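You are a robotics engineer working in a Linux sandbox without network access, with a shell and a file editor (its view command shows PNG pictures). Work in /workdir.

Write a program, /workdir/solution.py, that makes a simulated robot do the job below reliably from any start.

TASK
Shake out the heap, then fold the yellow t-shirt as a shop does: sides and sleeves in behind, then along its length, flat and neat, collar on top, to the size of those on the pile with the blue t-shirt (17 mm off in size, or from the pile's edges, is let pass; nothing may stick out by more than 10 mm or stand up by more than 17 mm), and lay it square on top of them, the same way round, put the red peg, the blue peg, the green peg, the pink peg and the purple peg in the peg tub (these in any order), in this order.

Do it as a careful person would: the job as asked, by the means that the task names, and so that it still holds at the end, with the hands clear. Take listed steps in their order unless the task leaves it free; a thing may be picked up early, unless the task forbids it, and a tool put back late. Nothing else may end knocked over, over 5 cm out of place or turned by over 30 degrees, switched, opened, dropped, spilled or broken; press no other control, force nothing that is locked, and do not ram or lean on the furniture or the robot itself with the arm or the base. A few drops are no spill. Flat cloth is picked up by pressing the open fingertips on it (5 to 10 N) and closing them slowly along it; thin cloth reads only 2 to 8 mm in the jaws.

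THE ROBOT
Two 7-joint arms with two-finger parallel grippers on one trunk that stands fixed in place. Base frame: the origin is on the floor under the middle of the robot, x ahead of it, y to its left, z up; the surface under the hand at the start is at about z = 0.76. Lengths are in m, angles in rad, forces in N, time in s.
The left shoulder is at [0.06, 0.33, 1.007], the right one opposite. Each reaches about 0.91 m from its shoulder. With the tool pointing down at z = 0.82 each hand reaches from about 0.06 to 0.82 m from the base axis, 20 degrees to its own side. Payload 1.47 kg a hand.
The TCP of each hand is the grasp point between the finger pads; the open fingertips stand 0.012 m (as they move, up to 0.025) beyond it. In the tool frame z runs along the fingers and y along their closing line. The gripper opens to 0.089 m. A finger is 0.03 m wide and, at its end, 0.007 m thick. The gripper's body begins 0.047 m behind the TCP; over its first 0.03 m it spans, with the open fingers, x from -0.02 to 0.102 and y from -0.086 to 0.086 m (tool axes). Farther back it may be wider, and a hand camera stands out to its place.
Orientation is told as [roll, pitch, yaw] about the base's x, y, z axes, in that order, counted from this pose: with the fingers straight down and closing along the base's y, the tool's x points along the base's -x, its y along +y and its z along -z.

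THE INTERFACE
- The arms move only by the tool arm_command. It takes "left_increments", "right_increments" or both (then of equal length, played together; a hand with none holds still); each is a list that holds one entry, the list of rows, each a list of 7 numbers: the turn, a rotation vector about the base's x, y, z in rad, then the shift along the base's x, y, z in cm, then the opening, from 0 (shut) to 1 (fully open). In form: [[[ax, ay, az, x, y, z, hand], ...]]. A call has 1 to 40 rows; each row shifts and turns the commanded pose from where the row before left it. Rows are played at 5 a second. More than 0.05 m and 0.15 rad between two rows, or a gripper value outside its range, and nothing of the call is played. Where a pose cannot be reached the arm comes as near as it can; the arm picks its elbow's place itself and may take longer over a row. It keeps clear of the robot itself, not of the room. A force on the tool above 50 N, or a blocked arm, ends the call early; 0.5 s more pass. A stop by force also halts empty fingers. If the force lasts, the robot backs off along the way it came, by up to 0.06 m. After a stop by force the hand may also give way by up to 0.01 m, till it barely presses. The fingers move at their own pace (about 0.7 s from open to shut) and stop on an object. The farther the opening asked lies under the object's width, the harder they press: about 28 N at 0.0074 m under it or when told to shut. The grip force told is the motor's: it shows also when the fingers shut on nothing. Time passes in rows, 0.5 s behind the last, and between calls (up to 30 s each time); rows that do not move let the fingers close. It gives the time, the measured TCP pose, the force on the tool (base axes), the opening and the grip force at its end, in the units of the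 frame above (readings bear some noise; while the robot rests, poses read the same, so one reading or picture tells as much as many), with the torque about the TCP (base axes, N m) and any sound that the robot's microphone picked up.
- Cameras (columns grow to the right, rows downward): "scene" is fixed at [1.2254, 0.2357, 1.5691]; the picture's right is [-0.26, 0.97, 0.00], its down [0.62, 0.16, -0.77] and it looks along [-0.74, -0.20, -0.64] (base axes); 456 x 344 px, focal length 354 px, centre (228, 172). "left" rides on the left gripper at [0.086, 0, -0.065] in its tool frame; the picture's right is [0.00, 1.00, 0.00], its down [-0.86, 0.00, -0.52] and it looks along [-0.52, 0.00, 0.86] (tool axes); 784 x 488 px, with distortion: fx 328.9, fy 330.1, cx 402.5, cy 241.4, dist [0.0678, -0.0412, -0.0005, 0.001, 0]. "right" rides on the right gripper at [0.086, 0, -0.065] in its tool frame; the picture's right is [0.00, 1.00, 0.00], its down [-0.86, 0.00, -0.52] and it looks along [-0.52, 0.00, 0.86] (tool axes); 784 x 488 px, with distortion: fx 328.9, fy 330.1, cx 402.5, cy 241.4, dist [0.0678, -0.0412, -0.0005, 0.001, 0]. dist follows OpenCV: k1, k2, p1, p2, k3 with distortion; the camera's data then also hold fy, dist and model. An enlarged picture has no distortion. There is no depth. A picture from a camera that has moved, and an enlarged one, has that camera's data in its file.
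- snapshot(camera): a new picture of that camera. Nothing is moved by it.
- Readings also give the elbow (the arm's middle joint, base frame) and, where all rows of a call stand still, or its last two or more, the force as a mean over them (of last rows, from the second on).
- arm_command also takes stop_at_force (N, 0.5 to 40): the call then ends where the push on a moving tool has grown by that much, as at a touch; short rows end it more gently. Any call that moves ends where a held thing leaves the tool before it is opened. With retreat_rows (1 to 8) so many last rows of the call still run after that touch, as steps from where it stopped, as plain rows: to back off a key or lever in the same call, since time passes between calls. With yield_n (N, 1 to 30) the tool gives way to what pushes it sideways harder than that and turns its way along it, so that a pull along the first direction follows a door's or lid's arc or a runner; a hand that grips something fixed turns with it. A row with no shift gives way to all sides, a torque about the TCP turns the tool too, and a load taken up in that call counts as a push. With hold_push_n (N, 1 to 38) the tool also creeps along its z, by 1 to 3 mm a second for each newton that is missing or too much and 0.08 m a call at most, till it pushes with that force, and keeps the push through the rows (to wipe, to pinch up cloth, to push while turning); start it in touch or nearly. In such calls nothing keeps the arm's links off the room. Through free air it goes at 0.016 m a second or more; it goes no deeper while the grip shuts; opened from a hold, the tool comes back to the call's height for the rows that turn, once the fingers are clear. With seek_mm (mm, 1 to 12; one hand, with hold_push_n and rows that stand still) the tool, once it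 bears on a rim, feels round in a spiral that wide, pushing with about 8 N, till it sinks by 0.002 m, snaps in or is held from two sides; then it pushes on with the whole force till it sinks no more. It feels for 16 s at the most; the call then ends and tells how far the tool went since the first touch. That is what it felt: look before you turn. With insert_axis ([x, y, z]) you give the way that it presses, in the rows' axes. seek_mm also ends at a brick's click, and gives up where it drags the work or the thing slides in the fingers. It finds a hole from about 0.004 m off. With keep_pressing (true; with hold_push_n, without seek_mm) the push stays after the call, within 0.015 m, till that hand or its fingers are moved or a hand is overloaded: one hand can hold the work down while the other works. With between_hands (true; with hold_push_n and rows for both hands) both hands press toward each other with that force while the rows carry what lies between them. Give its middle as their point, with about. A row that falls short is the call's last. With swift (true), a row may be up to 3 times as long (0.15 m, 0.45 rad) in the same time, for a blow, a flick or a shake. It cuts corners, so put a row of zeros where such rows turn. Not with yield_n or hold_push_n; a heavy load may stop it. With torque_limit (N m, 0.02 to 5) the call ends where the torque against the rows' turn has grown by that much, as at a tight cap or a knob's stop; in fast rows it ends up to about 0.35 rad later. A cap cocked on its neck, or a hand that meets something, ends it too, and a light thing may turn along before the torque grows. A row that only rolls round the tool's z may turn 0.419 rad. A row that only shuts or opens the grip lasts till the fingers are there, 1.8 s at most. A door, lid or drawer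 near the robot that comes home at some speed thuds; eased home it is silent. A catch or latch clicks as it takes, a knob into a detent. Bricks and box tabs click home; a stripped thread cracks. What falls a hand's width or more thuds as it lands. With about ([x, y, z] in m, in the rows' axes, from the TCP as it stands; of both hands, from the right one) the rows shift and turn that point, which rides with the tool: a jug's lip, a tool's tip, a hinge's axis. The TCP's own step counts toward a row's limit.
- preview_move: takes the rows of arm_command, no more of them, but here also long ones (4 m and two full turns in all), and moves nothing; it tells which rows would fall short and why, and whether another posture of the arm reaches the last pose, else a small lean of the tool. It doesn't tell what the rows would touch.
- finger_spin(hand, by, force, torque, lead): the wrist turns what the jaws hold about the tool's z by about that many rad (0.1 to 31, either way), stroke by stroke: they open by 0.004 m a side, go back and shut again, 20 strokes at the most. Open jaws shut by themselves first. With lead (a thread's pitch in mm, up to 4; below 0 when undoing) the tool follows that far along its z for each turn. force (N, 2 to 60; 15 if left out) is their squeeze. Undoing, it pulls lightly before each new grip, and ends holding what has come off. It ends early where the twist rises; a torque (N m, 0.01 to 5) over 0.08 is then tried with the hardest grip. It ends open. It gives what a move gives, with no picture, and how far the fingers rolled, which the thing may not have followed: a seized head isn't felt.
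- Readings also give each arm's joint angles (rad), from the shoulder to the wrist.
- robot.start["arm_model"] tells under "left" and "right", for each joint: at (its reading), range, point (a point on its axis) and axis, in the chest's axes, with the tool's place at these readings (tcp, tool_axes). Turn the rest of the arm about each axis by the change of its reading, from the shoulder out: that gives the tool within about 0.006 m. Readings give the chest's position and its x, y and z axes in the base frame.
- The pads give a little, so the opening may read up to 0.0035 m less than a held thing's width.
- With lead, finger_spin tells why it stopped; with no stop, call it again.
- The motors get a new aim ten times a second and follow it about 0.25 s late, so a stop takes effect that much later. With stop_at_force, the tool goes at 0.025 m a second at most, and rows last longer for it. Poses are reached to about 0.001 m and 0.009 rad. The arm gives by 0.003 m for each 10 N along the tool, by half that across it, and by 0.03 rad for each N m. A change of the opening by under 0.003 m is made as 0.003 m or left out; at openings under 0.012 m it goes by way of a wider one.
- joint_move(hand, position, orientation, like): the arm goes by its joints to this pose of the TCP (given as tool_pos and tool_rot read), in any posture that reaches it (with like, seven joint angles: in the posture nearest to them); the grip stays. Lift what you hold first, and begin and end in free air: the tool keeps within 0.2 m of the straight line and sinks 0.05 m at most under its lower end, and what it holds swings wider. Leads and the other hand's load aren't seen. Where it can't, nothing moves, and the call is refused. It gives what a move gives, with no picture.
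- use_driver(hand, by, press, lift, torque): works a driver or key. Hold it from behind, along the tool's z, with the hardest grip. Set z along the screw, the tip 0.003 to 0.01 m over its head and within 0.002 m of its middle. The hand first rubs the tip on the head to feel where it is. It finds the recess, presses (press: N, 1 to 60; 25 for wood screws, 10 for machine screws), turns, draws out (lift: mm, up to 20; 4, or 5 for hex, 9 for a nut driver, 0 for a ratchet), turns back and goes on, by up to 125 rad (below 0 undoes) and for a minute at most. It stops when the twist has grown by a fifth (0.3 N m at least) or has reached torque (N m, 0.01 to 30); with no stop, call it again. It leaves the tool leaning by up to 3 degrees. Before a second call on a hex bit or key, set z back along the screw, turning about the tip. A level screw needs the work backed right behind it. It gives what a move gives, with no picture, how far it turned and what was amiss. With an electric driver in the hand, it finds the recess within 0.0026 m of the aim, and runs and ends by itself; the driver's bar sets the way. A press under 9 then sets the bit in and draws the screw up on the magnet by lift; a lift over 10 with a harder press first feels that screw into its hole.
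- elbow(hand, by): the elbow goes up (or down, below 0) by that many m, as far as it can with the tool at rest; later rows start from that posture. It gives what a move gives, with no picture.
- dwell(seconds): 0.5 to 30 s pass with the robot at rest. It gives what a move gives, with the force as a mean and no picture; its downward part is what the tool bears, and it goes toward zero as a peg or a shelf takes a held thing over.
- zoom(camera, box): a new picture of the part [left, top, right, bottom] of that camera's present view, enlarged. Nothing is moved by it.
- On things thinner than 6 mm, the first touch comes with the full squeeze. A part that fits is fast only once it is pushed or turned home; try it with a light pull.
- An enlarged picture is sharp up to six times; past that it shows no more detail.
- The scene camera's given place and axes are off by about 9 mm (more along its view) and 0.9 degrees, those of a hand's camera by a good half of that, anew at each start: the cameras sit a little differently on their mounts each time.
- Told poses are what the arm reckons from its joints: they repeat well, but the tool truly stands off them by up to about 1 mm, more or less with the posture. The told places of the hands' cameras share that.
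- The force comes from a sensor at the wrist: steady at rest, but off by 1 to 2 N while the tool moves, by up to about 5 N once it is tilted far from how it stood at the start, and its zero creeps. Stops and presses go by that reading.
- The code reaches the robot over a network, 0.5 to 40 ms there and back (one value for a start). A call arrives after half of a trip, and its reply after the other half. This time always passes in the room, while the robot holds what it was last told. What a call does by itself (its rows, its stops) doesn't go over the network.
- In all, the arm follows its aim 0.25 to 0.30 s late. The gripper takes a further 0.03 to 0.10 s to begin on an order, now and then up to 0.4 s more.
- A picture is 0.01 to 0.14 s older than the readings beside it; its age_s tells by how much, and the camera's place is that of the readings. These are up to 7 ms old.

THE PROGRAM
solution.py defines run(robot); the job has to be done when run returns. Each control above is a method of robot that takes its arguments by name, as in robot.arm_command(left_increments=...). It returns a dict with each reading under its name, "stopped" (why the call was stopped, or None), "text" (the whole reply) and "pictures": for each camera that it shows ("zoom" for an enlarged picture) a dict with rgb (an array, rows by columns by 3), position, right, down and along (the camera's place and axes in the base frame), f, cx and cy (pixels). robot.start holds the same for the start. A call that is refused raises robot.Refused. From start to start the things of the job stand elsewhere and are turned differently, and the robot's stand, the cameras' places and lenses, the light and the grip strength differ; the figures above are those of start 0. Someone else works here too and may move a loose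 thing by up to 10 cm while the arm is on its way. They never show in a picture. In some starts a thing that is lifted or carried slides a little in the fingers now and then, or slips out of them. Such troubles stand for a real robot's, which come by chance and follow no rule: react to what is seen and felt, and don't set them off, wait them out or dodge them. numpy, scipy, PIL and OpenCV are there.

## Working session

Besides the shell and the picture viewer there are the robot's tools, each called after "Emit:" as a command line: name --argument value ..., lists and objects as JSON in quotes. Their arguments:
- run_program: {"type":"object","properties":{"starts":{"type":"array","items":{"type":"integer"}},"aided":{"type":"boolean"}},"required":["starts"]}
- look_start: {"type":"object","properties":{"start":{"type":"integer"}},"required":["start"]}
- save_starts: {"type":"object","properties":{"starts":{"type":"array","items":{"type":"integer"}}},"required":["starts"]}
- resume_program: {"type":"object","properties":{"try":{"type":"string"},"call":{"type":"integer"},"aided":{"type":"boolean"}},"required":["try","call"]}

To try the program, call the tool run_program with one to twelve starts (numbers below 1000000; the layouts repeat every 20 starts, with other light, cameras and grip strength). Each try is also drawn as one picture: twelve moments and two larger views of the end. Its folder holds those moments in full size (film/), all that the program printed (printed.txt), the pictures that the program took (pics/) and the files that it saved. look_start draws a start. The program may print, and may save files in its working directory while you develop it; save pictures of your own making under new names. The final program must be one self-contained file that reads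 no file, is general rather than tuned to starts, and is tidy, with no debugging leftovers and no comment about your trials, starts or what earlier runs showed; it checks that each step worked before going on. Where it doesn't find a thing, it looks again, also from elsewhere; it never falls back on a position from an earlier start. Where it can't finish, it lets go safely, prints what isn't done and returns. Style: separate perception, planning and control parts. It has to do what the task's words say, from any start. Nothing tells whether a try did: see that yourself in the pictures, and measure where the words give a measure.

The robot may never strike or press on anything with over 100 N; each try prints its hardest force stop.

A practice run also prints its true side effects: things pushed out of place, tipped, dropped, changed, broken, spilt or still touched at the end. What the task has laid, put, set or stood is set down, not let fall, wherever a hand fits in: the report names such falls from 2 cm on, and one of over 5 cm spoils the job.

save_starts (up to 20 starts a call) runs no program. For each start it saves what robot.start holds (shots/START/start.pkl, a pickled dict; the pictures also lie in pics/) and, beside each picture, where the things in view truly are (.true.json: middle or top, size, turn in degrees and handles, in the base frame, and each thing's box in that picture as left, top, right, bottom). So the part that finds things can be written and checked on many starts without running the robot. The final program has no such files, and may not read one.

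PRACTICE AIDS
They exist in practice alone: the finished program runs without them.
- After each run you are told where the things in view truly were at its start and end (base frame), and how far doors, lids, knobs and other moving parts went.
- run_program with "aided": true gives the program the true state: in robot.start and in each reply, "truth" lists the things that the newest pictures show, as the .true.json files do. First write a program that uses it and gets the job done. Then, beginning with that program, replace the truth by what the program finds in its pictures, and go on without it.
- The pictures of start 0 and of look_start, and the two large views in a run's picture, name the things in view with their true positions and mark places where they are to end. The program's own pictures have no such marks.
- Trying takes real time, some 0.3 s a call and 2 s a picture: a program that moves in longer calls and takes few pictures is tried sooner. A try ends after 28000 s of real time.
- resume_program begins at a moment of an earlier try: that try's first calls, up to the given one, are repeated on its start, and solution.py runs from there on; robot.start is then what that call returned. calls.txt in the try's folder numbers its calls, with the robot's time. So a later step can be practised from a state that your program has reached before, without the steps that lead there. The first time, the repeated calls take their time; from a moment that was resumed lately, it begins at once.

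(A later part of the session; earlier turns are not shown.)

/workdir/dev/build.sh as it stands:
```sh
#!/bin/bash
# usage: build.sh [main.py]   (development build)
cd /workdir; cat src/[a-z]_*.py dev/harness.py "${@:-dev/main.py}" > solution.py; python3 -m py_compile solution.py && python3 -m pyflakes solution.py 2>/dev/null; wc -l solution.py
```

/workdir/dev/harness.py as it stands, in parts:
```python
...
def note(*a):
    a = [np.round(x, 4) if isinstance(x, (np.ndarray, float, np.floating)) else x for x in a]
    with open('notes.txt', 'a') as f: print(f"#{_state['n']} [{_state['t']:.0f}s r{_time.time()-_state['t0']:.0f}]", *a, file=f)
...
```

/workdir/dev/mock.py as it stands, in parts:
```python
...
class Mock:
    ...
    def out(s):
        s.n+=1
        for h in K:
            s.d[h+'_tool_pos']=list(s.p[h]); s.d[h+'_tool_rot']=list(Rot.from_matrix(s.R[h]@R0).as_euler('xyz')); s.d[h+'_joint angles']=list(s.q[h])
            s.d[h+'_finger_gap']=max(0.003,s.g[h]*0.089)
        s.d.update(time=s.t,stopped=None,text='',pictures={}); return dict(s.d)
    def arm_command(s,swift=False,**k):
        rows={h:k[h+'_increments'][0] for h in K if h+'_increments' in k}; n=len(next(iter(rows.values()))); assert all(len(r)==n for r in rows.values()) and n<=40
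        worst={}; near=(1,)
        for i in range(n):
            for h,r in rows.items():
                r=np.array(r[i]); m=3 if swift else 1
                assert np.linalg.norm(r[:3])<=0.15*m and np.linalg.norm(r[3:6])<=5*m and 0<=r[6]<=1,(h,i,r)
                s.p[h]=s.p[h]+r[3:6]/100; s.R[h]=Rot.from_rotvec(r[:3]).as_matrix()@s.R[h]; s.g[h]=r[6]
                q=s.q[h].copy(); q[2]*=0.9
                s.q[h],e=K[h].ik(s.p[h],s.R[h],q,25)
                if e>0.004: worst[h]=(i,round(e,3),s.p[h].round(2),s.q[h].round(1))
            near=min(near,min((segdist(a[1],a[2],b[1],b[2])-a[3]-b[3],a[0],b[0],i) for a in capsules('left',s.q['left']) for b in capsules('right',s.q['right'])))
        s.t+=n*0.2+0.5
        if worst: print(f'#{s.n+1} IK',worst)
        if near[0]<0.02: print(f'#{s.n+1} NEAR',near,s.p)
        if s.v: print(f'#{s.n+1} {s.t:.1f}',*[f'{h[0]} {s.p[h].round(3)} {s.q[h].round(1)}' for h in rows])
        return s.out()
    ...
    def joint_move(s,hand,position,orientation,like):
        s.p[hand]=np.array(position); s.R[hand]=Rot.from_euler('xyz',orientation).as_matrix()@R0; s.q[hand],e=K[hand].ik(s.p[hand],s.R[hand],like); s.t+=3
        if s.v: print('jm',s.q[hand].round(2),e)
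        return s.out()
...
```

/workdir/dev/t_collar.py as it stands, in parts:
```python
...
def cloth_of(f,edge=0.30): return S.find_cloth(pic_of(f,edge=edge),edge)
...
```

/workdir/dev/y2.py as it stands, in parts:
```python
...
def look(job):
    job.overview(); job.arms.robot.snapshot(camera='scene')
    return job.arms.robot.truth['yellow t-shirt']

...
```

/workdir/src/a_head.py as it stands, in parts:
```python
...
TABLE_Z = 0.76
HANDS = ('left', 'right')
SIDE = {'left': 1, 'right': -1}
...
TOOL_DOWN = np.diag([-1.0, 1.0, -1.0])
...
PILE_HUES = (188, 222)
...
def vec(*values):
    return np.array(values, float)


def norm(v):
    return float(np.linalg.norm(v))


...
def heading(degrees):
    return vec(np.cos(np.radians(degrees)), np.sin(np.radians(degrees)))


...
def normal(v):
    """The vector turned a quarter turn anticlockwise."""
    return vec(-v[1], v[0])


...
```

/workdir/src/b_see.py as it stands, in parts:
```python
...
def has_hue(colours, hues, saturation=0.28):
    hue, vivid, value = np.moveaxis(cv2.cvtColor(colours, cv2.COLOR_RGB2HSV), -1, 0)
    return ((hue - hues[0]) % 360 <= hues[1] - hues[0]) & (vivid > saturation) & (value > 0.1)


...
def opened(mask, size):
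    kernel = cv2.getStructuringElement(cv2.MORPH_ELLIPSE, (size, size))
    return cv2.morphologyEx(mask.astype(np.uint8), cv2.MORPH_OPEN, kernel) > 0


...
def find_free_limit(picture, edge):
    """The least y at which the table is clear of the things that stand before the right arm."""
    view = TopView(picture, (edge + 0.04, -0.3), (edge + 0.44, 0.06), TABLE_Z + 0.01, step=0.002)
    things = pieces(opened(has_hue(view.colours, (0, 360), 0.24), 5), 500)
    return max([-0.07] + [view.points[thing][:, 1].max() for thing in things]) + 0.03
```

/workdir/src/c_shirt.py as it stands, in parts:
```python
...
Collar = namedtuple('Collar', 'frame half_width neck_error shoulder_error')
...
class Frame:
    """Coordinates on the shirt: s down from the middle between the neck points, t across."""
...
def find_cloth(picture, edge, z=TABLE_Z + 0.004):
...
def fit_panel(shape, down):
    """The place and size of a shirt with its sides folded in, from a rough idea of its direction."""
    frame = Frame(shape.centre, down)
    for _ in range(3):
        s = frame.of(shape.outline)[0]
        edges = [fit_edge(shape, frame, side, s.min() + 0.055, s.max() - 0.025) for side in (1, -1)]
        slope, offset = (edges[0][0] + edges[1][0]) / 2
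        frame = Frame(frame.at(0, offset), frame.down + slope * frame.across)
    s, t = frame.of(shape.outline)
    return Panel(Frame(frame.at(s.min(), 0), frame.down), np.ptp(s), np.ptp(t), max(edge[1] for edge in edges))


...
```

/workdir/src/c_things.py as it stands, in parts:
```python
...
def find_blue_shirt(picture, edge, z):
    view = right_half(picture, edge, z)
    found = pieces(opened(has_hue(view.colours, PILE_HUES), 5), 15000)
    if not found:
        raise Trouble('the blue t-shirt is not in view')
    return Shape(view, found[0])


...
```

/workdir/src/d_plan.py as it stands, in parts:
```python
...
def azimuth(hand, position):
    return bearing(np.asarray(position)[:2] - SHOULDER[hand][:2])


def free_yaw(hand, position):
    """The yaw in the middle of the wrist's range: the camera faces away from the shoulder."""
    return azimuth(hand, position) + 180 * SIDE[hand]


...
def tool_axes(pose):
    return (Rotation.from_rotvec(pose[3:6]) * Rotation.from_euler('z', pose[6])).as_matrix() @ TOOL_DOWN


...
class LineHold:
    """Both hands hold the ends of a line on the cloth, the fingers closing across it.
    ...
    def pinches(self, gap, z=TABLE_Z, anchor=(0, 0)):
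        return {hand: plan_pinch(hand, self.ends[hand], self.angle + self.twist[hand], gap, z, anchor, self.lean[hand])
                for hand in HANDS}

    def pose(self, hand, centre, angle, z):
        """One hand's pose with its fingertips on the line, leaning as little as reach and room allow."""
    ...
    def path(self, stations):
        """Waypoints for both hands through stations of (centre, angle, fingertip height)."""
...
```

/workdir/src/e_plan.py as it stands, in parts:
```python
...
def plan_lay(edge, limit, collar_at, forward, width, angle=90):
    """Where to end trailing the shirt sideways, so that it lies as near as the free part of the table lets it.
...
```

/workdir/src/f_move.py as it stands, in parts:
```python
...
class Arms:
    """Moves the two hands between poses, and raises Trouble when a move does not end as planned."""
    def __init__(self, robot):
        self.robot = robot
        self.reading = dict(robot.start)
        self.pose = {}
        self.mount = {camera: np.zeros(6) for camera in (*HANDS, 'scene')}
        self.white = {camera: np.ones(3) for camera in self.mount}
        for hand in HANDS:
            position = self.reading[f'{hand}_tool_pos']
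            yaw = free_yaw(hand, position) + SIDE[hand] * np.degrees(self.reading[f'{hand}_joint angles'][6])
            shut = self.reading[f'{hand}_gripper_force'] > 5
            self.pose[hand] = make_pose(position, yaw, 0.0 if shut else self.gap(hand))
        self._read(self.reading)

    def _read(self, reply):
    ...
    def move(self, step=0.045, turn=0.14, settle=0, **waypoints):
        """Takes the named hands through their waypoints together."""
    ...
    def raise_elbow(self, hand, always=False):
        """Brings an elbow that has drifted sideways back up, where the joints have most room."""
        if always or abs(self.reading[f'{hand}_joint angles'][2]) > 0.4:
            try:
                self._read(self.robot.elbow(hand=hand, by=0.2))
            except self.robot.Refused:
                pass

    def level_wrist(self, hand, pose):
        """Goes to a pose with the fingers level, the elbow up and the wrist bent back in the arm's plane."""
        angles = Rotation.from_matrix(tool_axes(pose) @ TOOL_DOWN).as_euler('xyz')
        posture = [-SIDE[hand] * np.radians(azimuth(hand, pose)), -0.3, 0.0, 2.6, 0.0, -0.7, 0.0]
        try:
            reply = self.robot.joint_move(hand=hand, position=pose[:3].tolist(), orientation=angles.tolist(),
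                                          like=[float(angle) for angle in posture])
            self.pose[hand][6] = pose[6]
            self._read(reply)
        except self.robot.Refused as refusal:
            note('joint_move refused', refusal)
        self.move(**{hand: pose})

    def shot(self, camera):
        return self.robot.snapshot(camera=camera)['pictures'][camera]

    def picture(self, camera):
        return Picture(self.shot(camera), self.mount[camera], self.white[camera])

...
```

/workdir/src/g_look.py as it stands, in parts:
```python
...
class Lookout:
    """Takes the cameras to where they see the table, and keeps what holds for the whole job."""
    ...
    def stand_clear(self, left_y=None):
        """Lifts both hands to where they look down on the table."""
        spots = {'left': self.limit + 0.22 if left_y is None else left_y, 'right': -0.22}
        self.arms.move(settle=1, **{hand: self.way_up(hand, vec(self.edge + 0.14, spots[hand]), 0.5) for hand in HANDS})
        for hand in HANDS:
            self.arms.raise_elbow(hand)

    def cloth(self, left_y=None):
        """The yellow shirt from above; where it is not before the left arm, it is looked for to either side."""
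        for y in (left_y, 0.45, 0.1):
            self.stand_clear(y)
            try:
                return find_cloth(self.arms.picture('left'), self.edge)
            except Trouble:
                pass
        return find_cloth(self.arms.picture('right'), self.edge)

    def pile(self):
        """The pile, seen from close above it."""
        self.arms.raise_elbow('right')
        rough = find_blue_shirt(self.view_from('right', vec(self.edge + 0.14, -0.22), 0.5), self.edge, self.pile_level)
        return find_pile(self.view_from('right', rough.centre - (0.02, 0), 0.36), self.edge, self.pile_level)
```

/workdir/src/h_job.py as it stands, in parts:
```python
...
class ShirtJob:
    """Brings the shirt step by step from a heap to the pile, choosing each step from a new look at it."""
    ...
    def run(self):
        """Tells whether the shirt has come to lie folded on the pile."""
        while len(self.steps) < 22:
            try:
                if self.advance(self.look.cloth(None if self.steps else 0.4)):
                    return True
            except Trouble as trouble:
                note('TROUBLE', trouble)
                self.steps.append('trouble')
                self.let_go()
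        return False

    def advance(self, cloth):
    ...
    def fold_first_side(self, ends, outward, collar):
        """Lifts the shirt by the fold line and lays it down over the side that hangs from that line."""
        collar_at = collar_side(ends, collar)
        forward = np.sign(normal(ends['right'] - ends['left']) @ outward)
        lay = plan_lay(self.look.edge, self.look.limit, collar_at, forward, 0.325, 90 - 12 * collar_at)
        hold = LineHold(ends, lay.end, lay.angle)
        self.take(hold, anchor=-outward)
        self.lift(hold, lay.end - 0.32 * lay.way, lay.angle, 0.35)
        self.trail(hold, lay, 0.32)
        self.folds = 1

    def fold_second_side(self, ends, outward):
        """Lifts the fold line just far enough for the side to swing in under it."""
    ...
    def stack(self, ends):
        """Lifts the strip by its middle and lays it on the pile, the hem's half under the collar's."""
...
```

```bash
cd /workdir; cat > dev/t_mock.py <<'E'
import sys; sys.path.insert(0,'/workdir/dev'); sys.path.insert(0,'/workdir')
from mock import *
from t_collar import *
os.chdir('/tmp'); open('notes.txt','w')
V='V' in os.environ
m=Mock(0,tex='runs/014_start100/pics/017_right.png',verbose=V); m.zoom=lambda **k: m.out()
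arms=S.Arms(m); look=S.Lookout(arms); look.edge=0.3; look.limit=-0.033; look.pile_level=0.791
arms.white['right']=S.vec(180,174,168); arms.white['scene']=S.vec(190,180,175)
look.stand_clear(); job=S.ShirtJob(arms,look); print(job.size[1:])
def tr(name,f):
    print('==',name); look.stand_clear(); t=m.t
    try: f()
    except S.Trouble as e: print('TROUBLE',e)
    print('   ',job.steps[-1],round(m.t-t))
job.steps=['x']
for f,folds in (('014_start100/pics/078',0),('014_start117/pics/049',0),('009_start0/pics/094',0),('014_start110/pics/050',0),('015_start100/pics/066',0),('015_start100/pics/077',1),('016_start100/pics/091',2)):
    job.folds=folds; c=cloth_of(f'/workdir/runs/{f}_left.png'); tr(f,lambda: job.advance(c))
for at in (1,-1):
  for fw in (1,-1):
    lay=S.plan_lay(0.3,-0.033,at,fw,0.325,90-12*at); print(at,fw,lay,S.plan_lay(0.3,-0.033,at,fw,0.375))
    c=lay.end-0.078*lay.way; up=at*S.heading(lay.angle)
    e={'left':lay.end-0.17*lay.way+0.18*S.heading(lay.angle),'right':lay.end-0.17*lay.way-0.18*S.heading(lay.angle)}
    col=S.Collar(S.Frame(c+0.23*up,-up),0,0,0)
    x=0.46 if fw<0 else 0.57
    tr('fold1',lambda: job.fold_first_side({'left':S.vec(x,0.36),'right':S.vec(x,0.0)},S.vec(fw,0),col))
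    tr('fold2',lambda: job.fold_second_side(e,-lay.way))
    tr('stack',lambda: job.stack({'left':c+0.073*S.normal(up),'right':c-0.073*S.normal(up)}))
    print([ (h,round(np.degrees(S.norm(p.pose[3:6]))),round(np.degrees(p.pose[6]))) for h,p in S.LineHold({'left':c+0.073*S.normal(up),'right':c-0.073*S.normal(up)},S.vec(0.36,-0.22),90).pinches(0.05).items()])
print(*[l for l in open('notes.txt') if '   . ' not in l],sep='')
E
python3 dev/t_mock.py 2>&1 | cut -c1-250
```

```text
(np.float64(0.22110277008612633), np.float64(0.18247580111156253), 0.0015669571348280453)
== 014_start100/pics/078
TROUBLE the hanging t-shirt is not in view
    shake 18
== 014_start117/pics/049
#16 IK {'right': (17, np.float64(0.004), array([ 0.41, -0.17,  1.12]), array([-0. , -0.3,  0.3,  1.9, -2.9, -1. ,  3.1]))}
#18 IK {'right': (13, np.float64(0.34), array([0.7 , 0.08, 0.79]), array([-2.2, -1.7,  1.1,  0.6, -1.6, -1.2,  3.1]))}
#18 NEAR (np.float64(0.013946397944691352), 'wrist', 'fore', 12) {'left': array([0.5671109, 0.2029888, 0.7903736]), 'right': array([0.69690516, 0.08017284, 0.7938584 ])}
#19 IK {'right': (11, np.float64(0.348), array([0.7 , 0.08, 0.79]), array([-2.1, -1.7,  1.2,  0.8, -1.5, -1.2,  3.1]))}
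#19 NEAR (np.float64(0.012299296598788298), 'wrist', 'fore', 0) {'left': array([0.5671109, 0.2029888, 0.7913735]), 'right': array([0.69690516, 0.08017284, 0.7948583 ])}
#20 IK {'right': (19, np.float64(0.689), array([0.45, 0.08, 1.26]), array([-1.9, -1.2,  0.5,  0.8, -1.7, -1.7,  3.1]))}
#21 IK {'left': (5, np.float64(0.011), array([0.46, 0.27, 1.33]), array([ 0.1,  0.3, -0. ,  0.4,  0. ,  2.4, -1.4])), 'right': (7, np.float64(0.688), array([0.45, 0.08, 1.26]), array([-1.9, -1.2,  0.4,  0.8, -1.7, -1.7,  3.1]))}
#22 IK {'right': (7, np.float64(0.732), array([0.33, 0.08, 1.23]), array([-2.1, -1.4, -0.4,  0.8, -1.8, -1.7,  3.1]))}
#22 NEAR (np.float64(0.011985076808273452), 'cam', 'fore', 4) {'left': array([0.3250001, 0.2720175, 1.2249999]), 'right': array([0.32500016, 0.08198274, 1.2250002 ])}
#23 IK {'right': (21, np.float64(0.588), array([0.73, 0.08, 0.79]), array([-2.3, -1.5,  1.6,  0.6, -1.6, -1.1,  3.1]))}
#23 NEAR (np.float64(0.00465990877500317), 'cam', 'fore', 4) {'left': array([0.735    , 0.2720173, 0.7929999]), 'right': array([0.72735276, 0.07731524, 0.7913396 ])}
#24 IK {'right': (6, np.float64(0.584), array([0.72, 0.07, 0.85]), array([-2.3, -1.5,  1.5,  0.6, -1.6, -1.2,  3.1]))}
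    hem 22
== 009_start0/pics/094
#25 IK {'right': (12, np.float64(0.033), array([ 0.5 , -0.13,  1.08]), array([-1.8, -1.2,  1. ,  1.6, -1.7, -1.7,  3.1]))}
#27 IK {'right': (13, np.float64(0.151), array([0.72, 0.05, 0.79]), array([-2.4, -1.5,  1.5,  0.4, -1.6, -1.2,  3.1]))}
#28 IK {'right': (11, np.float64(0.151), array([0.72, 0.05, 0.79]), array([-2.4, -1.5,  1.5,  0.4, -1.6, -1.2,  3.1]))}
#29 IK {'right': (17, np.float64(0.596), array([0.48, 0.  , 1.17]), array([-2.2, -1.2,  0.3,  0.4, -1.8, -1.7,  3.1]))}
#30 IK {'right': (7, np.float64(0.603), array([0.48, 0.  , 1.17]), array([-2.2, -1.2,  0.3,  0.4, -1.8, -1.7,  3.1]))}
#32 IK {'right': (7, np.float64(0.67), array([ 0.33, -0.01,  1.17]), array([-2.1, -1.1, -0.2,  0.4, -1.9, -1.7,  3.1]))}
#33 IK {'right': (17, np.float64(0.568), array([ 0.68, -0.01,  0.79]), array([-2.4, -1.5,  1.4,  0.5, -1.6, -1.5,  3.1]))}
#34 IK {'right': (6, np.float64(0.562), array([ 0.7 , -0.01,  0.85]), array([-2.4, -1.5,  1.4,  0.5, -1.6, -1.5,  3.1]))}
    side 20
== 014_start110/pics/050
#35 IK {'right': (12, np.float64(0.027), array([ 0.49, -0.16,  1.08]), array([-1.9, -1.1,  1.1,  1.6, -1.9, -1.7,  3.1]))}
#37 IK {'right': (23, np.float64(0.104), array([0.75, 0.05, 0.79]), array([-2.3, -1.6,  1.3,  0.6, -1.6, -1.1,  0.5]))}
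#38 IK {'right': (11, np.float64(0.104), array([0.75, 0.05, 0.79]), array([-2.3, -1.6,  1.3,  0.6, -1.6, -1.1,  0.5]))}
#39 IK {'right': (18, np.float64(0.147), array([0.48, 0.  , 1.18]), array([-2.4, -0.9,  1.6,  0.2, -1.8, -1.7,  2. ]))}
#40 IK {'right': (7, np.float64(0.147), array([0.48, 0.  , 1.18]), array([-2.4, -0.9,  1.6,  0.2, -1.8, -1.7,  2. ]))}
#42 IK {'right': (7, np.float64(0.124), array([ 0.33, -0.01,  1.18]), array([-2.1, -0.6,  2.8,  0.6, -2.9, -1.7,  2.3]))}
#43 IK {'right': (17, np.float64(0.099), array([ 0.68, -0.01,  0.79]), array([-2.6, -1.5,  1.6,  0.3, -1.6, -1.5,  1.9]))}
#44 IK {'right': (6, np.float64(0.112), array([ 0.7 , -0.01,  0.85]), array([-2.4, -1.4,  1.5,  0.7, -1.6, -1.5,  1.7]))}
    side 23
== 015_start100/pics/066
#45 IK {'right': (7, np.float64(0.007), array([ 0.58, -0.09,  1.  ]), array([-2.3, -1.1,  1.6,  0.7, -1.9, -1.7,  2.2]))}
#47 IK {'right': (17, np.float64(0.053), array([0.57, 0.05, 0.79]), array([-2.2, -1.5,  1.5,  0.7, -1.6, -1.5,  1.7]))}
#48 IK {'right': (11, np.float64(0.042), array([0.56, 0.05, 0.79]), array([-2.2, -1.5,  1.5,  0.7, -1.6, -1.6,  1.7]))}
#49 IK {'right': (12, np.float64(0.058), array([0.26, 0.06, 1.14]), array([-1.7, -0.6,  2.4,  0.9, -2.8, -1.7,  2.7]))}
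#50 IK {'right': (3, np.float64(0.053), array([0.26, 0.06, 1.14]), array([-1.8, -0.5,  2.6,  0.9, -2.8, -1.7,  2.7]))}
#51 IK {'right': (17, np.float64(0.02), array([ 0.57, -0.01,  0.79]), array([-2.4, -1.5,  1.5,  0.5, -1.5, -1.6,  2.1]))}
#52 IK {'right': (6, np.float64(0.034), array([ 0.58, -0.01,  0.85]), array([-2.5, -1.4,  1.5,  0.3, -1.6, -1.7,  2.1]))}
    first fold 17
== 015_start100/pics/077
#53 IK {'right': (3, np.float64(0.028), array([ 0.56, -0.04,  0.95]), array([-2.4, -1.2,  1.7,  0.5, -1.8, -1.7,  2.2]))}
#57 IK {'right': (9, np.float64(0.08), array([ 0.63, -0.  ,  0.93]), array([-2.6, -1.3,  1.5,  0.2, -1.6, -1.7,  1.9]))}
#58 IK {'right': (7, np.float64(0.005), array([ 0.52, -0.  ,  0.8 ]), array([-2.2, -1.6,  1.5,  0.8, -1.5, -1.7,  1.7]))}
    second fold 14
== 016_start100/pics/091
TROUBLE the hanging t-shirt is not in view
    shake 19
1 1 Lay(end=array([0.6071068 , 0.16752026]), angle=78, way=array([ 0.9781476 , -0.20791169])) Lay(end=array([0.685, 0.172]), angle=90, way=array([1., 0.]))
== fold1
#71 IK {'right': (17, np.float64(0.004), array([ 0.41, -0.17,  1.12]), array([-0. , -0.3,  0.3,  1.9, -2.9, -1. ,  3.1]))}
#73 IK {'right': (17, np.float64(0.025), array([0.57, 0.  , 0.79]), array([-2.4, -1.5,  1.5,  0.5, -1.5, -1.6,  1.9]))}
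#74 IK {'right': (11, np.float64(0.014), array([0.55, 0.  , 0.79]), array([-2.4, -1.5,  1.5,  0.5, -1.5, -1.6,  1.9]))}
#75 IK {'right': (12, np.float64(0.064), array([0.26, 0.06, 1.14]), array([-1.7, -0.6,  2.4,  0.8, -2.8, -1.7,  2.7]))}
#76 IK {'right': (3, np.float64(0.058), array([0.26, 0.06, 1.14]), array([-1.8, -0.6,  2.6,  0.8, -2.9, -1.7,  2.7]))}
#77 IK {'right': (17, np.float64(0.022), array([ 0.57, -0.01,  0.79]), array([-2.4, -1.5,  1.5,  0.5, -1.5, -1.6,  2.1]))}
#78 IK {'right': (6, np.float64(0.036), array([ 0.58, -0.01,  0.85]), array([-2.5, -1.4,  1.5,  0.3, -1.6, -1.7,  2.1]))}
    shake 17
== fold2
#79 IK {'right': (3, np.float64(0.028), array([ 0.56, -0.04,  0.95]), array([-2.4, -1.2,  1.7,  0.5, -1.8, -1.7,  2.2]))}
#83 IK {'right': (9, np.float64(0.04), array([ 0.55, -0.01,  0.93]), array([-2.4, -1.3,  1.6,  0.3, -1.7, -1.7,  2.1]))}
#84 IK {'right': (2, np.float64(0.013), array([0.52, 0.  , 0.88]), array([-2.3, -1.3,  1.7,  0.5, -1.8, -1.7,  2.1]))}
    shake 14
== stack
#93 IK {'right': (12, np.float64(0.28), array([0.61, 0.17, 0.79]), array([-2. , -1.6,  1.4,  0.8, -1.6, -1.3,  3.1]))}
#93 NEAR (np.float64(0.01696883064649818), 'palm', 'palm', 12) {'left': array([0.4619418, 0.1983756, 0.7915495]), 'right': array([0.60544346, 0.16787424, 0.7912857 ])}
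#94 IK {'right': (13, np.float64(0.279), array([0.61, 0.17, 0.79]), array([-2. , -1.6,  1.4,  0.8, -1.6, -1.3,  3.1]))}
#94 NEAR (np.float64(0.016741482576390354), 'palm', 'palm', 13) {'left': array([0.4619418, 0.1983756, 0.7925492]), 'right': array([0.60544346, 0.16787424, 0.7922854 ])}
#95 IK {'right': (31, np.float64(0.441), array([ 0.61, -0.3 ,  1.08]), array([-2.7, -1.2,  1.1,  0.6, -1.7, -1.7,  3.1]))}
#95 NEAR (np.float64(0.01727962438294252), 'cam', 'body', 25) {'left': array([ 0.6034873, -0.1427113,  1.0798482]), 'right': array([ 0.61285196, -0.29789666,  1.0819999 ])}
#97 IK {'right': (16, np.float64(0.106), array([ 0.37, -0.31,  0.84]), array([-2. , -1.6,  1.3,  2.4, -1.8, -1.7,  3.1]))}
#97 NEAR (np.float64(-0.021132282265413138), 'body', 'fore1', 16) {'left': array([ 0.3621628, -0.1551216,  0.8421479]), 'right': array([ 0.36803406, -0.30734026,  0.8429997 ])}
#98 IK {'right': (6, np.float64(0.109), array([ 0.36, -0.31,  0.9 ]), array([-2. , -1.5,  1.1,  2.4, -2. , -1.7,  3.1]))}
#98 NEAR (np.float64(-0.02519636625463803), 'body', 'fore1', 3) {'left': array([ 0.3490736, -0.1400858,  0.9001034]), 'right': array([ 0.35554336, -0.30782206,  0.9029997 ])}
#99 IK {'right': (5, np.float64(0.015), array([ 0.37, -0.28,  0.99]), array([-1.8, -1.2,  1. ,  2.3, -2.1, -1.7,  3.1]))}
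#99 NEAR (np.float64(-0.01849185938489191), 'body', 'fore1', 0) {'left': array([0.3997616, 0.1870006, 1.1599904]), 'right': array([ 0.39976096, -0.21999966,  1.1599904 ])}
TROUBLE the yellow t-shirt is not in view
    shake 30
[('left', 15, 168), ('right', 13, -192)]
1 -1 Lay(end=array([0.4074241 , 0.21741906]), angle=78, way=array([-0.9781476 ,  0.20791169])) Lay(end=array([0.37 , 0.172]), angle=90, way=array([-1., -0.]))
== fold1
#107 IK {'right': (12, np.float64(0.102), array([ 0.68, -0.03,  1.13]), array([-2.6, -1. ,  1.5,  0.2, -1.5, -1.6,  2.1]))}
#108 IK {'right': (3, np.float64(0.102), array([ 0.68, -0.03,  1.13]), array([-2.6, -1. ,  1.5,  0.2, -1.5, -1.6,  2.1]))}
#109 IK {'right': (10, np.float64(0.023), array([0.51, 0.01, 0.91]), array([-2.3, -1.3,  1.8,  0.5, -1.9, -1.7,  2.2]))}
    shake 17
== fold2
#113 IK {'right': (15, np.float64(0.006), array([0.54, 0.01, 0.79]), array([-2.4, -1.5,  1.5,  0.5, -1.5, -1.6,  2.1]))}
#114 IK {'right': (10, np.float64(0.005), array([0.52, 0.01, 0.79]), array([-2.4, -1.6,  1.3,  0.4, -1.4, -1.7,  2.2]))}
#115 IK {'right': (9, np.float64(0.562), array([0.39, 0.04, 0.93]), array([-3.1, -0.6,  1.2, -0.1, -0.3, -1.7,  2.7]))}
#116 IK {'right': (9, np.float64(0.102), array([0.52, 0.01, 0.79]), array([ 0.3,  1.5,  1.6,  0.8,  1.6, -1.6, -3.1]))}
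#117 IK {'right': (6, np.float64(0.135), array([0.53, 0.01, 0.85]), array([ 0.3,  1.4,  1.6,  0.6,  1.6, -1.7, -3.1]))}
    shake 13
== stack
#118 IK {'right': (14, np.float64(0.004), array([ 0.41, -0.2 ,  1.14]), array([-0.1, -0.2,  0.5,  1.7,  3.1, -1.1, -2.8]))}
#123 IK {'right': (12, np.float64(0.109), array([0.56, 0.19, 0.79]), array([ 0.7,  1.5,  1.5,  0.3,  1.6, -1.4, -1.9]))}
#123 NEAR (np.float64(0.016077412039205964), 'cam', 'palm', 12) {'left': array([0.4148497, 0.2158411, 0.7915496]), 'right': array([0.55640236, 0.18575304, 0.7895488 ])}
#124 IK {'right': (13, np.float64(0.109), array([0.56, 0.19, 0.79]), array([ 0.7,  1.5,  1.5,  0.3,  1.6, -1.4, -1.9]))}
#124 NEAR (np.float64(0.01589430610951472), 'cam', 'palm', 4) {'left': array([0.4148497, 0.2158411, 0.7925493]), 'right': array([0.55640236, 0.18575304, 0.7905485 ])}
#125 IK {'right': (31, np.float64(0.092), array([ 0.61, -0.29,  1.08]), array([-0. ,  1.1,  1.4,  0.3,  1.9, -1.7, -1.3]))}
#125 NEAR (np.float64(0.008438344395829397), 'cam', 'body', 23) {'left': array([ 0.6033113, -0.1455921,  1.0796837]), 'right': array([ 0.61273026, -0.29474686,  1.0820005 ])}
#127 IK {'right': (4, np.float64(0.017), array([ 0.58, -0.3 ,  1.  ]), array([-0.2,  1. ,  0.9,  0.6,  2.5, -1.7, -1.3]))}
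#128 IK {'right': (6, np.float64(0.031), array([ 0.36, -0.3 ,  0.9 ]), array([-0.4,  0. ,  0.5,  2.2,  3.1, -0.9, -1.5]))}
#129 IK {'right': (5, np.float64(0.009), array([ 0.37, -0.28,  0.99]), array([ 0.3, -0.2, -0.1,  2.1,  3.1, -1. , -1.8]))}
TROUBLE the yellow t-shirt is not in view
    shake 28
[('left', 15, 168), ('right', 3, -192)]
-1 1 Lay(end=array([0.6071068 , 0.22016485]), angle=102, way=array([0.9781476 , 0.20791169])) Lay(end=array([0.685, 0.195]), angle=90, way=array([1., 0.]))
== fold1
#133 IK {'right': (17, np.float64(0.223), array([ 0.57, -0.  ,  0.79]), array([ 0.3,  1.5,  1.6,  0.6,  1.6, -1.6, -3.1]))}
#134 IK {'right': (11, np.float64(0.206), array([ 0.55, -0.  ,  0.79]), array([ 0.3,  1.5,  1.6,  0.7,  1.6, -1.6, -3.1]))}
#135 IK {'right': (12, np.float64(0.195), array([ 0.33, -0.02,  1.14]), array([ 0.3,  0.9,  1.7,  1. ,  2.2, -1.7, -3.1]))}
#136 IK {'right': (3, np.float64(0.195), array([ 0.33, -0.02,  1.14]), array([ 0.3,  0.9,  1.7,  1. ,  2.2, -1.7, -3.1]))}
#137 IK {'right': (17, np.float64(0.284), array([0.64, 0.04, 0.79]), array([ 0.4,  1.5,  1.6,  0.5,  1.6, -1.5, -3.1]))}
#138 IK {'right': (6, np.float64(0.335), array([0.66, 0.05, 0.85]), array([ 0.2,  1.5,  1.7,  0.7,  1.6, -1.5, -3.1]))}
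    shake 17
== fold2
#139 IK {'right': (17, np.float64(0.005), array([ 0.41, -0.2 ,  1.15]), array([-0.1, -0.2,  0.5,  1.7,  3.1, -1.1, -2.9]))}
#140 IK {'right': (18, np.float64(0.153), array([0.48, 0.01, 0.79]), array([ 0.1,  1.5,  1.6,  1.2,  1.6, -1.6, -3.1]))}
#141 IK {'right': (11, np.float64(0.181), array([0.5 , 0.01, 0.79]), array([ 0.2,  1.5,  1.6,  1.1,  1.6, -1.6, -3.1]))}
#142 IK {'right': (9, np.float64(0.319), array([0.63, 0.04, 0.93]), array([ 0.3,  1.4,  1.7,  0.6,  1.6, -1.6, -3.1]))}
#143 IK {'right': (9, np.float64(0.181), array([0.5 , 0.01, 0.79]), array([ 0.2,  1.5,  1.6,  1.1,  1.6, -1.6, -3.1]))}
#144 IK {'right': (6, np.float64(0.174), array([0.48, 0.01, 0.85]), array([ 0.2,  1.5,  1.7,  1.1,  1.6, -1.7, -3.1]))}
    shake 14
== stack
#145 IK {'right': (5, np.float64(0.016), array([ 0.46, -0.04,  0.97]), array([-0. ,  1.1,  1.6,  1.4,  1.9, -1.7, -3.1]))}
#153 IK {'right': (12, np.float64(0.029), array([0.46, 0.19, 0.79]), array([-2.1, -1.4,  3.1,  0.3,  3. , -1.2, -2.3]))}
#153 NEAR (np.float64(-0.033018350638888236), 'fore', 'fore', 9) {'left': array([0.6022159, 0.2191249, 0.7888965]), 'right': array([0.46194146, 0.18930934, 0.7915497 ])}
#154 IK {'right': (13, np.float64(0.029), array([0.46, 0.19, 0.79]), array([-2.1, -1.4,  3.1,  0.3,  3. , -1.2, -2.3]))}
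#154 NEAR (np.float64(-0.015596531626152085), 'fore', 'fore', 11) {'left': array([0.6022159, 0.2191249, 0.7898962]), 'right': array([0.46194146, 0.18930934, 0.7925494 ])}
#155 IK {'right': (32, np.float64(0.51), array([ 0.61, -0.3 ,  1.08]), array([-3.1, -0.4,  3.1,  1. ,  3.1, -1.2, -3.1]))}
#155 NEAR (np.float64(-0.015719369696605826), 'fore', 'fore', 1) {'left': array([ 0.6004023, -0.1503788,  1.0801802]), 'right': array([ 0.61292916, -0.29990646,  1.0811488 ])}
#157 IK {'right': (16, np.float64(0.13), array([ 0.37, -0.31,  0.84]), array([-1.1,  1.8,  1.9,  2.4,  1.8, -1.7, -3.1]))}
#157 NEAR (np.float64(0.016577023518055865), 'palm', 'cam', 16) {'left': array([ 0.362584 , -0.1660436,  0.8429999]), 'right': array([ 0.36811146, -0.30934926,  0.842148  ])}
#158 IK {'right': (6, np.float64(0.135), array([ 0.36, -0.33,  0.9 ]), array([-1.1,  1.8,  2.1,  2.4,  2. , -1.7, -3.1]))}
#158 NEAR (np.float64(0.015464989723403315), 'palm', 'cam', 2) {'left': array([ 0.3500933, -0.1665254,  0.9029999]), 'right': array([ 0.35621926, -0.32534866,  0.9001036 ])}
#159 IK {'right': (3, np.float64(0.021), array([ 0.36, -0.31,  0.96]), array([-1.1,  1.5,  2.2,  2.4,  2. , -1.7, -3.1]))}
TROUBLE the yellow t-shirt is not in view
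    shake 30
[('left', 0, 192), ('right', 15, -168)]
-1 -1 Lay(end=array([0.4074241 , 0.19001765]), angle=102, way=array([-0.9781476 , -0.20791169])) Lay(end=array([0.37 , 0.195]), angle=90, way=array([-1., -0.]))
== fold1
#165 IK {'right': (17, np.float64(0.385), array([0.46, 0.  , 0.79]), array([-2.6, -0.6,  3.1,  1.6,  2.8, -0.8, -3.1]))}
#166 IK {'right': (11, np.float64(0.393), array([0.48, 0.  , 0.79]), array([-2.7, -0.7,  3.1,  1.6,  2.8, -0.9, -3.1]))}
#167 IK {'right': (12, np.float64(0.462), array([0.74, 0.07, 1.13]), array([-2.8, -0.7,  3.1,  0.6,  2.8, -0.7, -3.1]))}
#168 IK {'right': (3, np.float64(0.5), array([0.74, 0.07, 1.13]), array([-2.8, -0.5,  3.1,  1. ,  2.6, -0.6, -3.1]))}
#169 IK {'right': (17, np.float64(0.44), array([0.44, 0.01, 0.79]), array([-2.6, -0.6,  3.1,  1.7,  2.8, -0.8, -3.1]))}
#170 IK {'right': (6, np.float64(0.44), array([0.43, 0.01, 0.85]), array([-2.6, -0.5,  3.1,  1.7,  2.9, -0.9, -3.1]))}
    shake 17
== fold2
#171 IK {'right': (11, np.float64(0.031), array([ 0.41, -0.12,  1.06]), array([-2.3, -0. ,  3. ,  1.7,  2.9, -1.1, -3.1]))}
#174 IK {'right': (18, np.float64(0.428), array([0.61, 0.05, 0.79]), array([-2.6, -1.3,  3.1,  0.4,  3. , -1.2, -3.1]))}
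#175 IK {'right': (11, np.float64(0.423), array([0.59, 0.05, 0.79]), array([-2.6, -1.3,  3.1,  0.5,  2.9, -1.2, -3.1]))}
#176 IK {'right': (9, np.float64(0.448), array([0.46, 0.02, 0.93]), array([-2.6, -0.5,  3.1,  1.4,  2.9, -1.1, -3.1]))}
#177 IK {'right': (9, np.float64(0.468), array([0.59, 0.05, 0.79]), array([-2.7, -1. ,  3.1,  0.8,  2.8, -1. , -3.1]))}
#178 IK {'right': (6, np.float64(0.429), array([0.61, 0.05, 0.85]), array([-2.6, -1.2,  3.1,  0.4,  3. , -1.3, -3.1]))}
    shake 14
== stack
#179 IK {'right': (13, np.float64(0.005), array([ 0.46, -0.14,  1.09]), array([-2.4, -0.1,  2.9,  1.5,  3. , -1.2, -3.1]))}
#186 IK {'right': (12, np.float64(0.01), array([0.41, 0.19, 0.79]), array([-2.1, -1.3,  3.1,  0.4,  3. , -1.2, -2.3]))}
#186 NEAR (np.float64(-0.03434390115678132), 'fore', 'fore', 9) {'left': array([0.5551248, 0.2214119, 0.7888965]), 'right': array([0.41484926, 0.19159644, 0.7915497 ])}
#187 IK {'right': (13, np.float64(0.01), array([0.41, 0.19, 0.79]), array([-2.1, -1.3,  3.1,  0.4,  3. , -1.2, -2.3]))}
#187 NEAR (np.float64(-0.02262073141391434), 'fore', 'fore', 0) {'left': array([0.5551248, 0.2214119, 0.7898962]), 'right': array([0.41484926, 0.19159644, 0.7925494 ])}
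#188 IK {'right': (34, np.float64(0.51), array([ 0.61, -0.3 ,  1.08]), array([-3.1, -0.4,  3.1,  1. ,  3.1, -1.2, -3.1]))}
#188 NEAR (np.float64(-0.029895087301731335), 'fore', 'fore', 3) {'left': array([ 0.6004133, -0.1503949,  1.0801804]), 'right': array([ 0.61292306, -0.29992386,  1.081149  ])}
#190 IK {'right': (16, np.float64(0.13), array([ 0.37, -0.31,  0.84]), array([-1.1,  1.8,  1.9,  2.4,  1.8, -1.7, -3.1]))}
#190 NEAR (np.float64(0.01657647944917407), 'palm', 'cam', 16) {'left': array([ 0.3625939, -0.1660294,  0.8429999]), 'right': array([ 0.36810386, -0.30933696,  0.842148  ])}
#191 IK {'right': (6, np.float64(0.135), array([ 0.36, -0.33,  0.9 ]), array([-1.1,  1.8,  2.1,  2.4,  2. , -1.7, -3.1]))}
#191 NEAR (np.float64(0.015467978273851636), 'palm', 'cam', 2) {'left': array([ 0.3501032, -0.1665097,  0.9029999]), 'right': array([ 0.35620986, -0.32533486,  0.9001036 ])}
#192 IK {'right': (3, np.float64(0.021), array([ 0.36, -0.31,  0.96]), array([-1.1,  1.5,  2.2,  2.4,  2. , -1.7, -3.1]))}
TROUBLE the yellow t-shirt is not in view
    shake 30
[('left', 0, 192), ('right', 15, -168)]
#0 [0s r2] STATE 0 area 0.0719 neck 0.0064 0.0481 up False []
#0 [0s r3] HANG [0.5318 0.29  ]
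#0 [0s r5] STATE 0 area 0.052 neck 0.0016 0.0455 up False []
#0 [0s r6] TAKE hem [0.5671 0.203 ] [0.7072 0.0746] span 0.19 gaps 0.003 0.003
#0 [0s r9] STATE 0 area 0.1338 neck 0.0015 0.051 up True [(1, np.False_, 0.0008), (-1, np.False_, 0.0012)]
#0 [0s r10] TAKE side [0.3616 0.0904] [0.7306 0.0524] span 0.3709 gaps 0.003 0.003
#0 [0s r10] forward 1
#0 [0s r12] STATE 0 area 0.0917 neck 0.0019 0.0518 up False [(-1, False, 0.0061)]
#0 [0s r13] TAKE side [0.5028 0.2991] [0.7638 0.0431] span 0.3656 gaps 0.003 0.003
#0 [0s r14] forward 1
#0 [0s r15] STATE 0 area 0.1133 neck 0.0008 0.0555 up True [(1, np.True_, 0.0012)]
#0 [0s r15] TAKE first fold [0.522  0.4154] [0.5556 0.051 ] span 0.366 gaps 0.003 0.003
#0 [0s r17] STATE 1 area 0.1237 neck 0.0012 0.0513 up True [(-1, np.True_, 0.0015)]
#0 [0s r17]    half True 0.0015 length 0.4407 folds [0.0998 0.1085] waver 0.0034
#0 [0s r17] TAKE second fold [0.4948 0.3707] [ 4.932e-01 -2.000e-04] span 0.3709 gaps 0.003 0.003
#0 [0s r18] STATE 2 area 0.0813 neck 0.0011 0.0544 up True []
#0 [0s r18]    strip 0.4526 0.1974 0.0031 (np.float64(0.001897310851878693), np.float64(-0.0014894656063297563))
#0 [0s r19] HANG [ 0.4916 -0.0105]
#0 [0s r20] TAKE shake [0.552 0.36 ] [0.552 0.   ] span 0.36 gaps 0.003 0.003
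#0 [0s r21] TAKE shake [0.4959 0.3752] [0.421  0.0231] span 0.36 gaps 0.003 0.003
#0 [0s r22] PILE [ 0.4557 -0.231 ] 2.2088 0.2211 0.1825 0.802
#0 [0s r23] TAKE shake [0.4683 0.197 ] [0.6109 0.1667] span 0.1459 gaps 0.003 0.003
#0 [0s r23] gaps 0.003 0.003
#0 [0s r25] TAKE shake [0.478 0.36 ] [ 0.478 -0.   ] span 0.36 gaps 0.003 0.003
#0 [0s r27] TAKE shake [0.5935 0.3619] [0.5187 0.0097] span 0.36 gaps 0.003 0.003
#0 [0s r29] PILE [ 0.4557 -0.231 ] 2.2088 0.2211 0.1825 0.802
#0 [0s r29] TAKE shake [0.4212 0.2145] [0.5577 0.1855] span 0.1396 gaps 0.003 0.003
#0 [0s r30] gaps 0.003 0.003
#0 [0s r31] TAKE shake [0.552 0.36 ] [ 0.552 -0.   ] span 0.36 gaps 0.003 0.003
#0 [0s r33] TAKE shake [0.421  0.3646] [0.4959 0.0125] span 0.36 gaps 0.003 0.003
#0 [0s r35] PILE [ 0.4557 -0.231 ] 2.2088 0.2211 0.1825 0.802
#0 [0s r36] TAKE shake [0.6022 0.2191] [0.4683 0.1907] span 0.1369 gaps 0.003 0.003
#0 [0s r37] gaps 0.003 0.003
#0 [0s r39] TAKE shake [0.478 0.36 ] [0.478 0.   ] span 0.36 gaps 0.003 0.003
#0 [0s r41] TAKE shake [0.5187 0.3977] [0.5935 0.0456] span 0.36 gaps 0.003 0.003
#0 [0s r43] PILE [ 0.4557 -0.231 ] 2.2018 0.2211 0.1825 0.802
#0 [0s r44] TAKE shake [0.5551 0.2214] [0.4212 0.1929] span 0.1369 gaps 0.003 0.003
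#0 [0s r45] gaps 0.003 0.003
```

```bash
cd /workdir; python3 - <<'E'
s=open('src/f_move.py').read()
i=s.index('    def level_wrist'); j=s.index('    def shot(')
s=s[:i]+'''    def take_posture(self, hand, pose, elbow, wrist):
        """Goes to a pose by the joints, with the elbow up and both it and the wrist bent about as given."""
        angles = Rotation.from_matrix(tool_axes(pose) @ TOOL_DOWN).as_euler('xyz')
        roll = SIDE[hand] * (pose[6] - np.radians(free_yaw(hand, pose)))
        posture = [-SIDE[hand] * np.radians(azimuth(hand, pose)), -0.3, 0.0, elbow, 0.0, wrist, roll]
        try:
            reply = self.robot.joint_move(hand=hand, position=pose[:3].tolist(), orientation=angles.tolist(),
                                          like=[float(angle) for angle in posture])
            self.pose[hand][6] = pose[6]
            self._read(reply)
        except self.robot.Refused as refusal:
            note('joint_move refused', refusal)
        self.move(**{hand: pose})

    def level_wrist(self, hand, pose):
        self.take_posture(hand, pose, 2.6, -0.7)

    def straighten(self, hand):
        """Brings an arm that is high over the table back to its plain posture."""
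        self.raise_elbow(hand)
        joints = self.reading[f'{hand}_joint angles']
        if abs(joints[2]) > 1.0 or abs(joints[4]) > 1.3:
            self.take_posture(hand, self.pose[hand].copy(), 2.3, 1.0)

'''+s[j:]
open('src/f_move.py','w').write(s)
s=open('src/g_look.py').read()
s=s.replace('''        for hand in HANDS:
            self.arms.raise_elbow(hand)

    def cloth(self, left_y=None):''','''        for hand in HANDS:
            self.arms.straighten(hand)

    def cloth(self, z, left_y=None):''')
s=s.replace("self.arms.picture('left'), self.edge)","self.arms.picture('left'), self.edge, z)").replace("find_cloth(self.arms.picture('right'), self.edge)","find_cloth(self.arms.picture('right'), self.edge, z)")
s=s.replace("        self.arms.raise_elbow('right')\n        rough","        rough")
open('src/g_look.py','w').write(s)
s=open('src/h_job.py').read()
s=s.replace("self.look.cloth(None if self.steps else 0.4)","self.look.cloth(TABLE_Z + 0.004 + 0.003 * self.folds, None if self.steps else 0.4)")
s=s.replace("forward, 0.325, 90 - 12","forward, 0.305, 90 - 12")
open('src/h_job.py','w').write(s)
s=open('src/b_see.py').read()
s=s.replace("for thing in things]) + 0.03","for thing in things]) + 0.025")
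open('src/b_see.py','w').write(s)
s=open('src/c_shirt.py').read()
s=s.replace("frame.down), np.ptp(s), np.ptp(t), max(edge[1] for edge in edges))","frame.down), np.ptp(s) + shape.view.step,\n                 np.ptp(t) + shape.view.step, max(edge[1] for edge in edges))")
open('src/c_shirt.py','w').write(s)
s=open('src/c_things.py').read()
s=s.replace("opened(has_hue(view.colours, PILE_HUES), 5)","opened(has_hue(view.colours, PILE_HUES), 3)")
open('src/c_things.py','w').write(s)
s=open('dev/mock.py').read()
s=s.replace("worst[h]=(i,round(e,3),s.p[h].round(2),s.q[h].round(1))","worst[h]=f'{i} {e:.3f} {s.p[h].round(2)} {s.q[h].round(1)}'").replace("print(f'#{s.n+1} NEAR',near,s.p)","print(f'#{s.n+1} NEAR {near[0]:.3f}',*near[1:])")
open('dev/mock.py','w').write(s)
s=open('dev/t_mock.py').read()
s=s.replace("print(*[l for l in open('notes.txt') if '   . ' not in l],sep='')","").replace("0.325,90","0.305,90").replace("-0.033","-0.038").replace("look.stand_clear(); t=m.t","\n    try: look.stand_clear()\n    except S.Trouble as e: print(e)\n    t=m.t").replace("    print('   ',job.steps[-1],round(m.t-t))\n","").replace("print(at,fw,lay,S.plan_lay(0.3,-0.038,at,fw,0.375))","print(at,fw)").replace("print('==',name); ","print('==',name)")
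open('dev/t_mock.py','w').write(s)
E
dev/build.sh; python3 dev/t_mock.py 2>&1 | cut -c1-200
```

```text
1428 solution.py
(np.float64(0.22210556234719042), np.float64(0.18348016794003208), 0.0014846769816959787)
== 014_start100/pics/078
TROUBLE the hanging t-shirt is not in view
== 014_start117/pics/049
#16 IK {'right': '17 0.004 [ 0.41 -0.17  1.12] [-0.  -0.3  0.3  1.9 -2.9 -1.   3.1]'}
#20 NEAR -0.012 wrist wrist 13
#21 NEAR -0.012 wrist wrist 1
#22 NEAR 0.001 cam body 0
#23 IK {'left': '5 0.011 [0.46 0.27 1.33] [ 0.2  0.3 -0.   0.4  0.   2.4 -1.4]', 'right': '5 0.020 [0.45 0.07 1.33] [ 0.8  0.5  0.   0.4 -0.   1.9  2.4]'}
== 009_start0/pics/094
#31 IK {'right': '5 0.013 [ 0.48 -0.    1.24] [ 0.7  0.6 -0.   0.4  0.   2.1  2.2]'}
== 014_start110/pics/050
#40 IK {'right': '5 0.014 [ 0.48 -0.    1.25] [ 0.7  0.6  0.   0.4 -0.   2.1 -0.9]'}
== 015_start100/pics/066
== 015_start100/pics/077
== 016_start100/pics/091
TROUBLE the hanging t-shirt is not in view
1 1
== fold1
#68 IK {'right': '17 0.004 [ 0.41 -0.17  1.12] [-0.  -0.3  0.3  1.9 -2.9 -1.   3.1]'}
== fold2
== stack
#89 NEAR 0.011 cam body 10
#90 NEAR 0.012 cam body 0
#91 NEAR 0.008 cam body 10
TROUBLE the yellow t-shirt is not in view
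[('left', 15, 168), ('right', 5, -192)]
1 -1
== fold1
== fold2
== stack
#116 NEAR 0.017 cam body 10
#117 NEAR 0.019 cam body 0
#118 NEAR 0.007 cam body 10
#120 NEAR 0.019 cam body 8
#121 NEAR 0.019 cam body 1
TROUBLE the yellow t-shirt is not in view
[('left', 15, 168), ('right', 0, -192)]
-1 1
== fold1
== fold2
== stack
#144 NEAR 0.017 palm cam 8
#145 NEAR 0.019 body cam 3
#146 NEAR -0.004 fore wrist 10
#148 NEAR 0.019 body cam 10
#149 NEAR 0.019 body cam 0
TROUBLE the yellow t-shirt is not in view
[('left', 0, 192), ('right', 15, -168)]
-1 -1
== fold1
== fold2
== stack
#173 NEAR 0.018 palm cam 9
#174 NEAR 0.019 body cam 0
#175 NEAR -0.004 fore wrist 10
#177 NEAR 0.019 body cam 10
#178 NEAR 0.019 body cam 0
TROUBLE the yellow t-shirt is not in view
[('left', 0, 192), ('right', 15, -168)]
```

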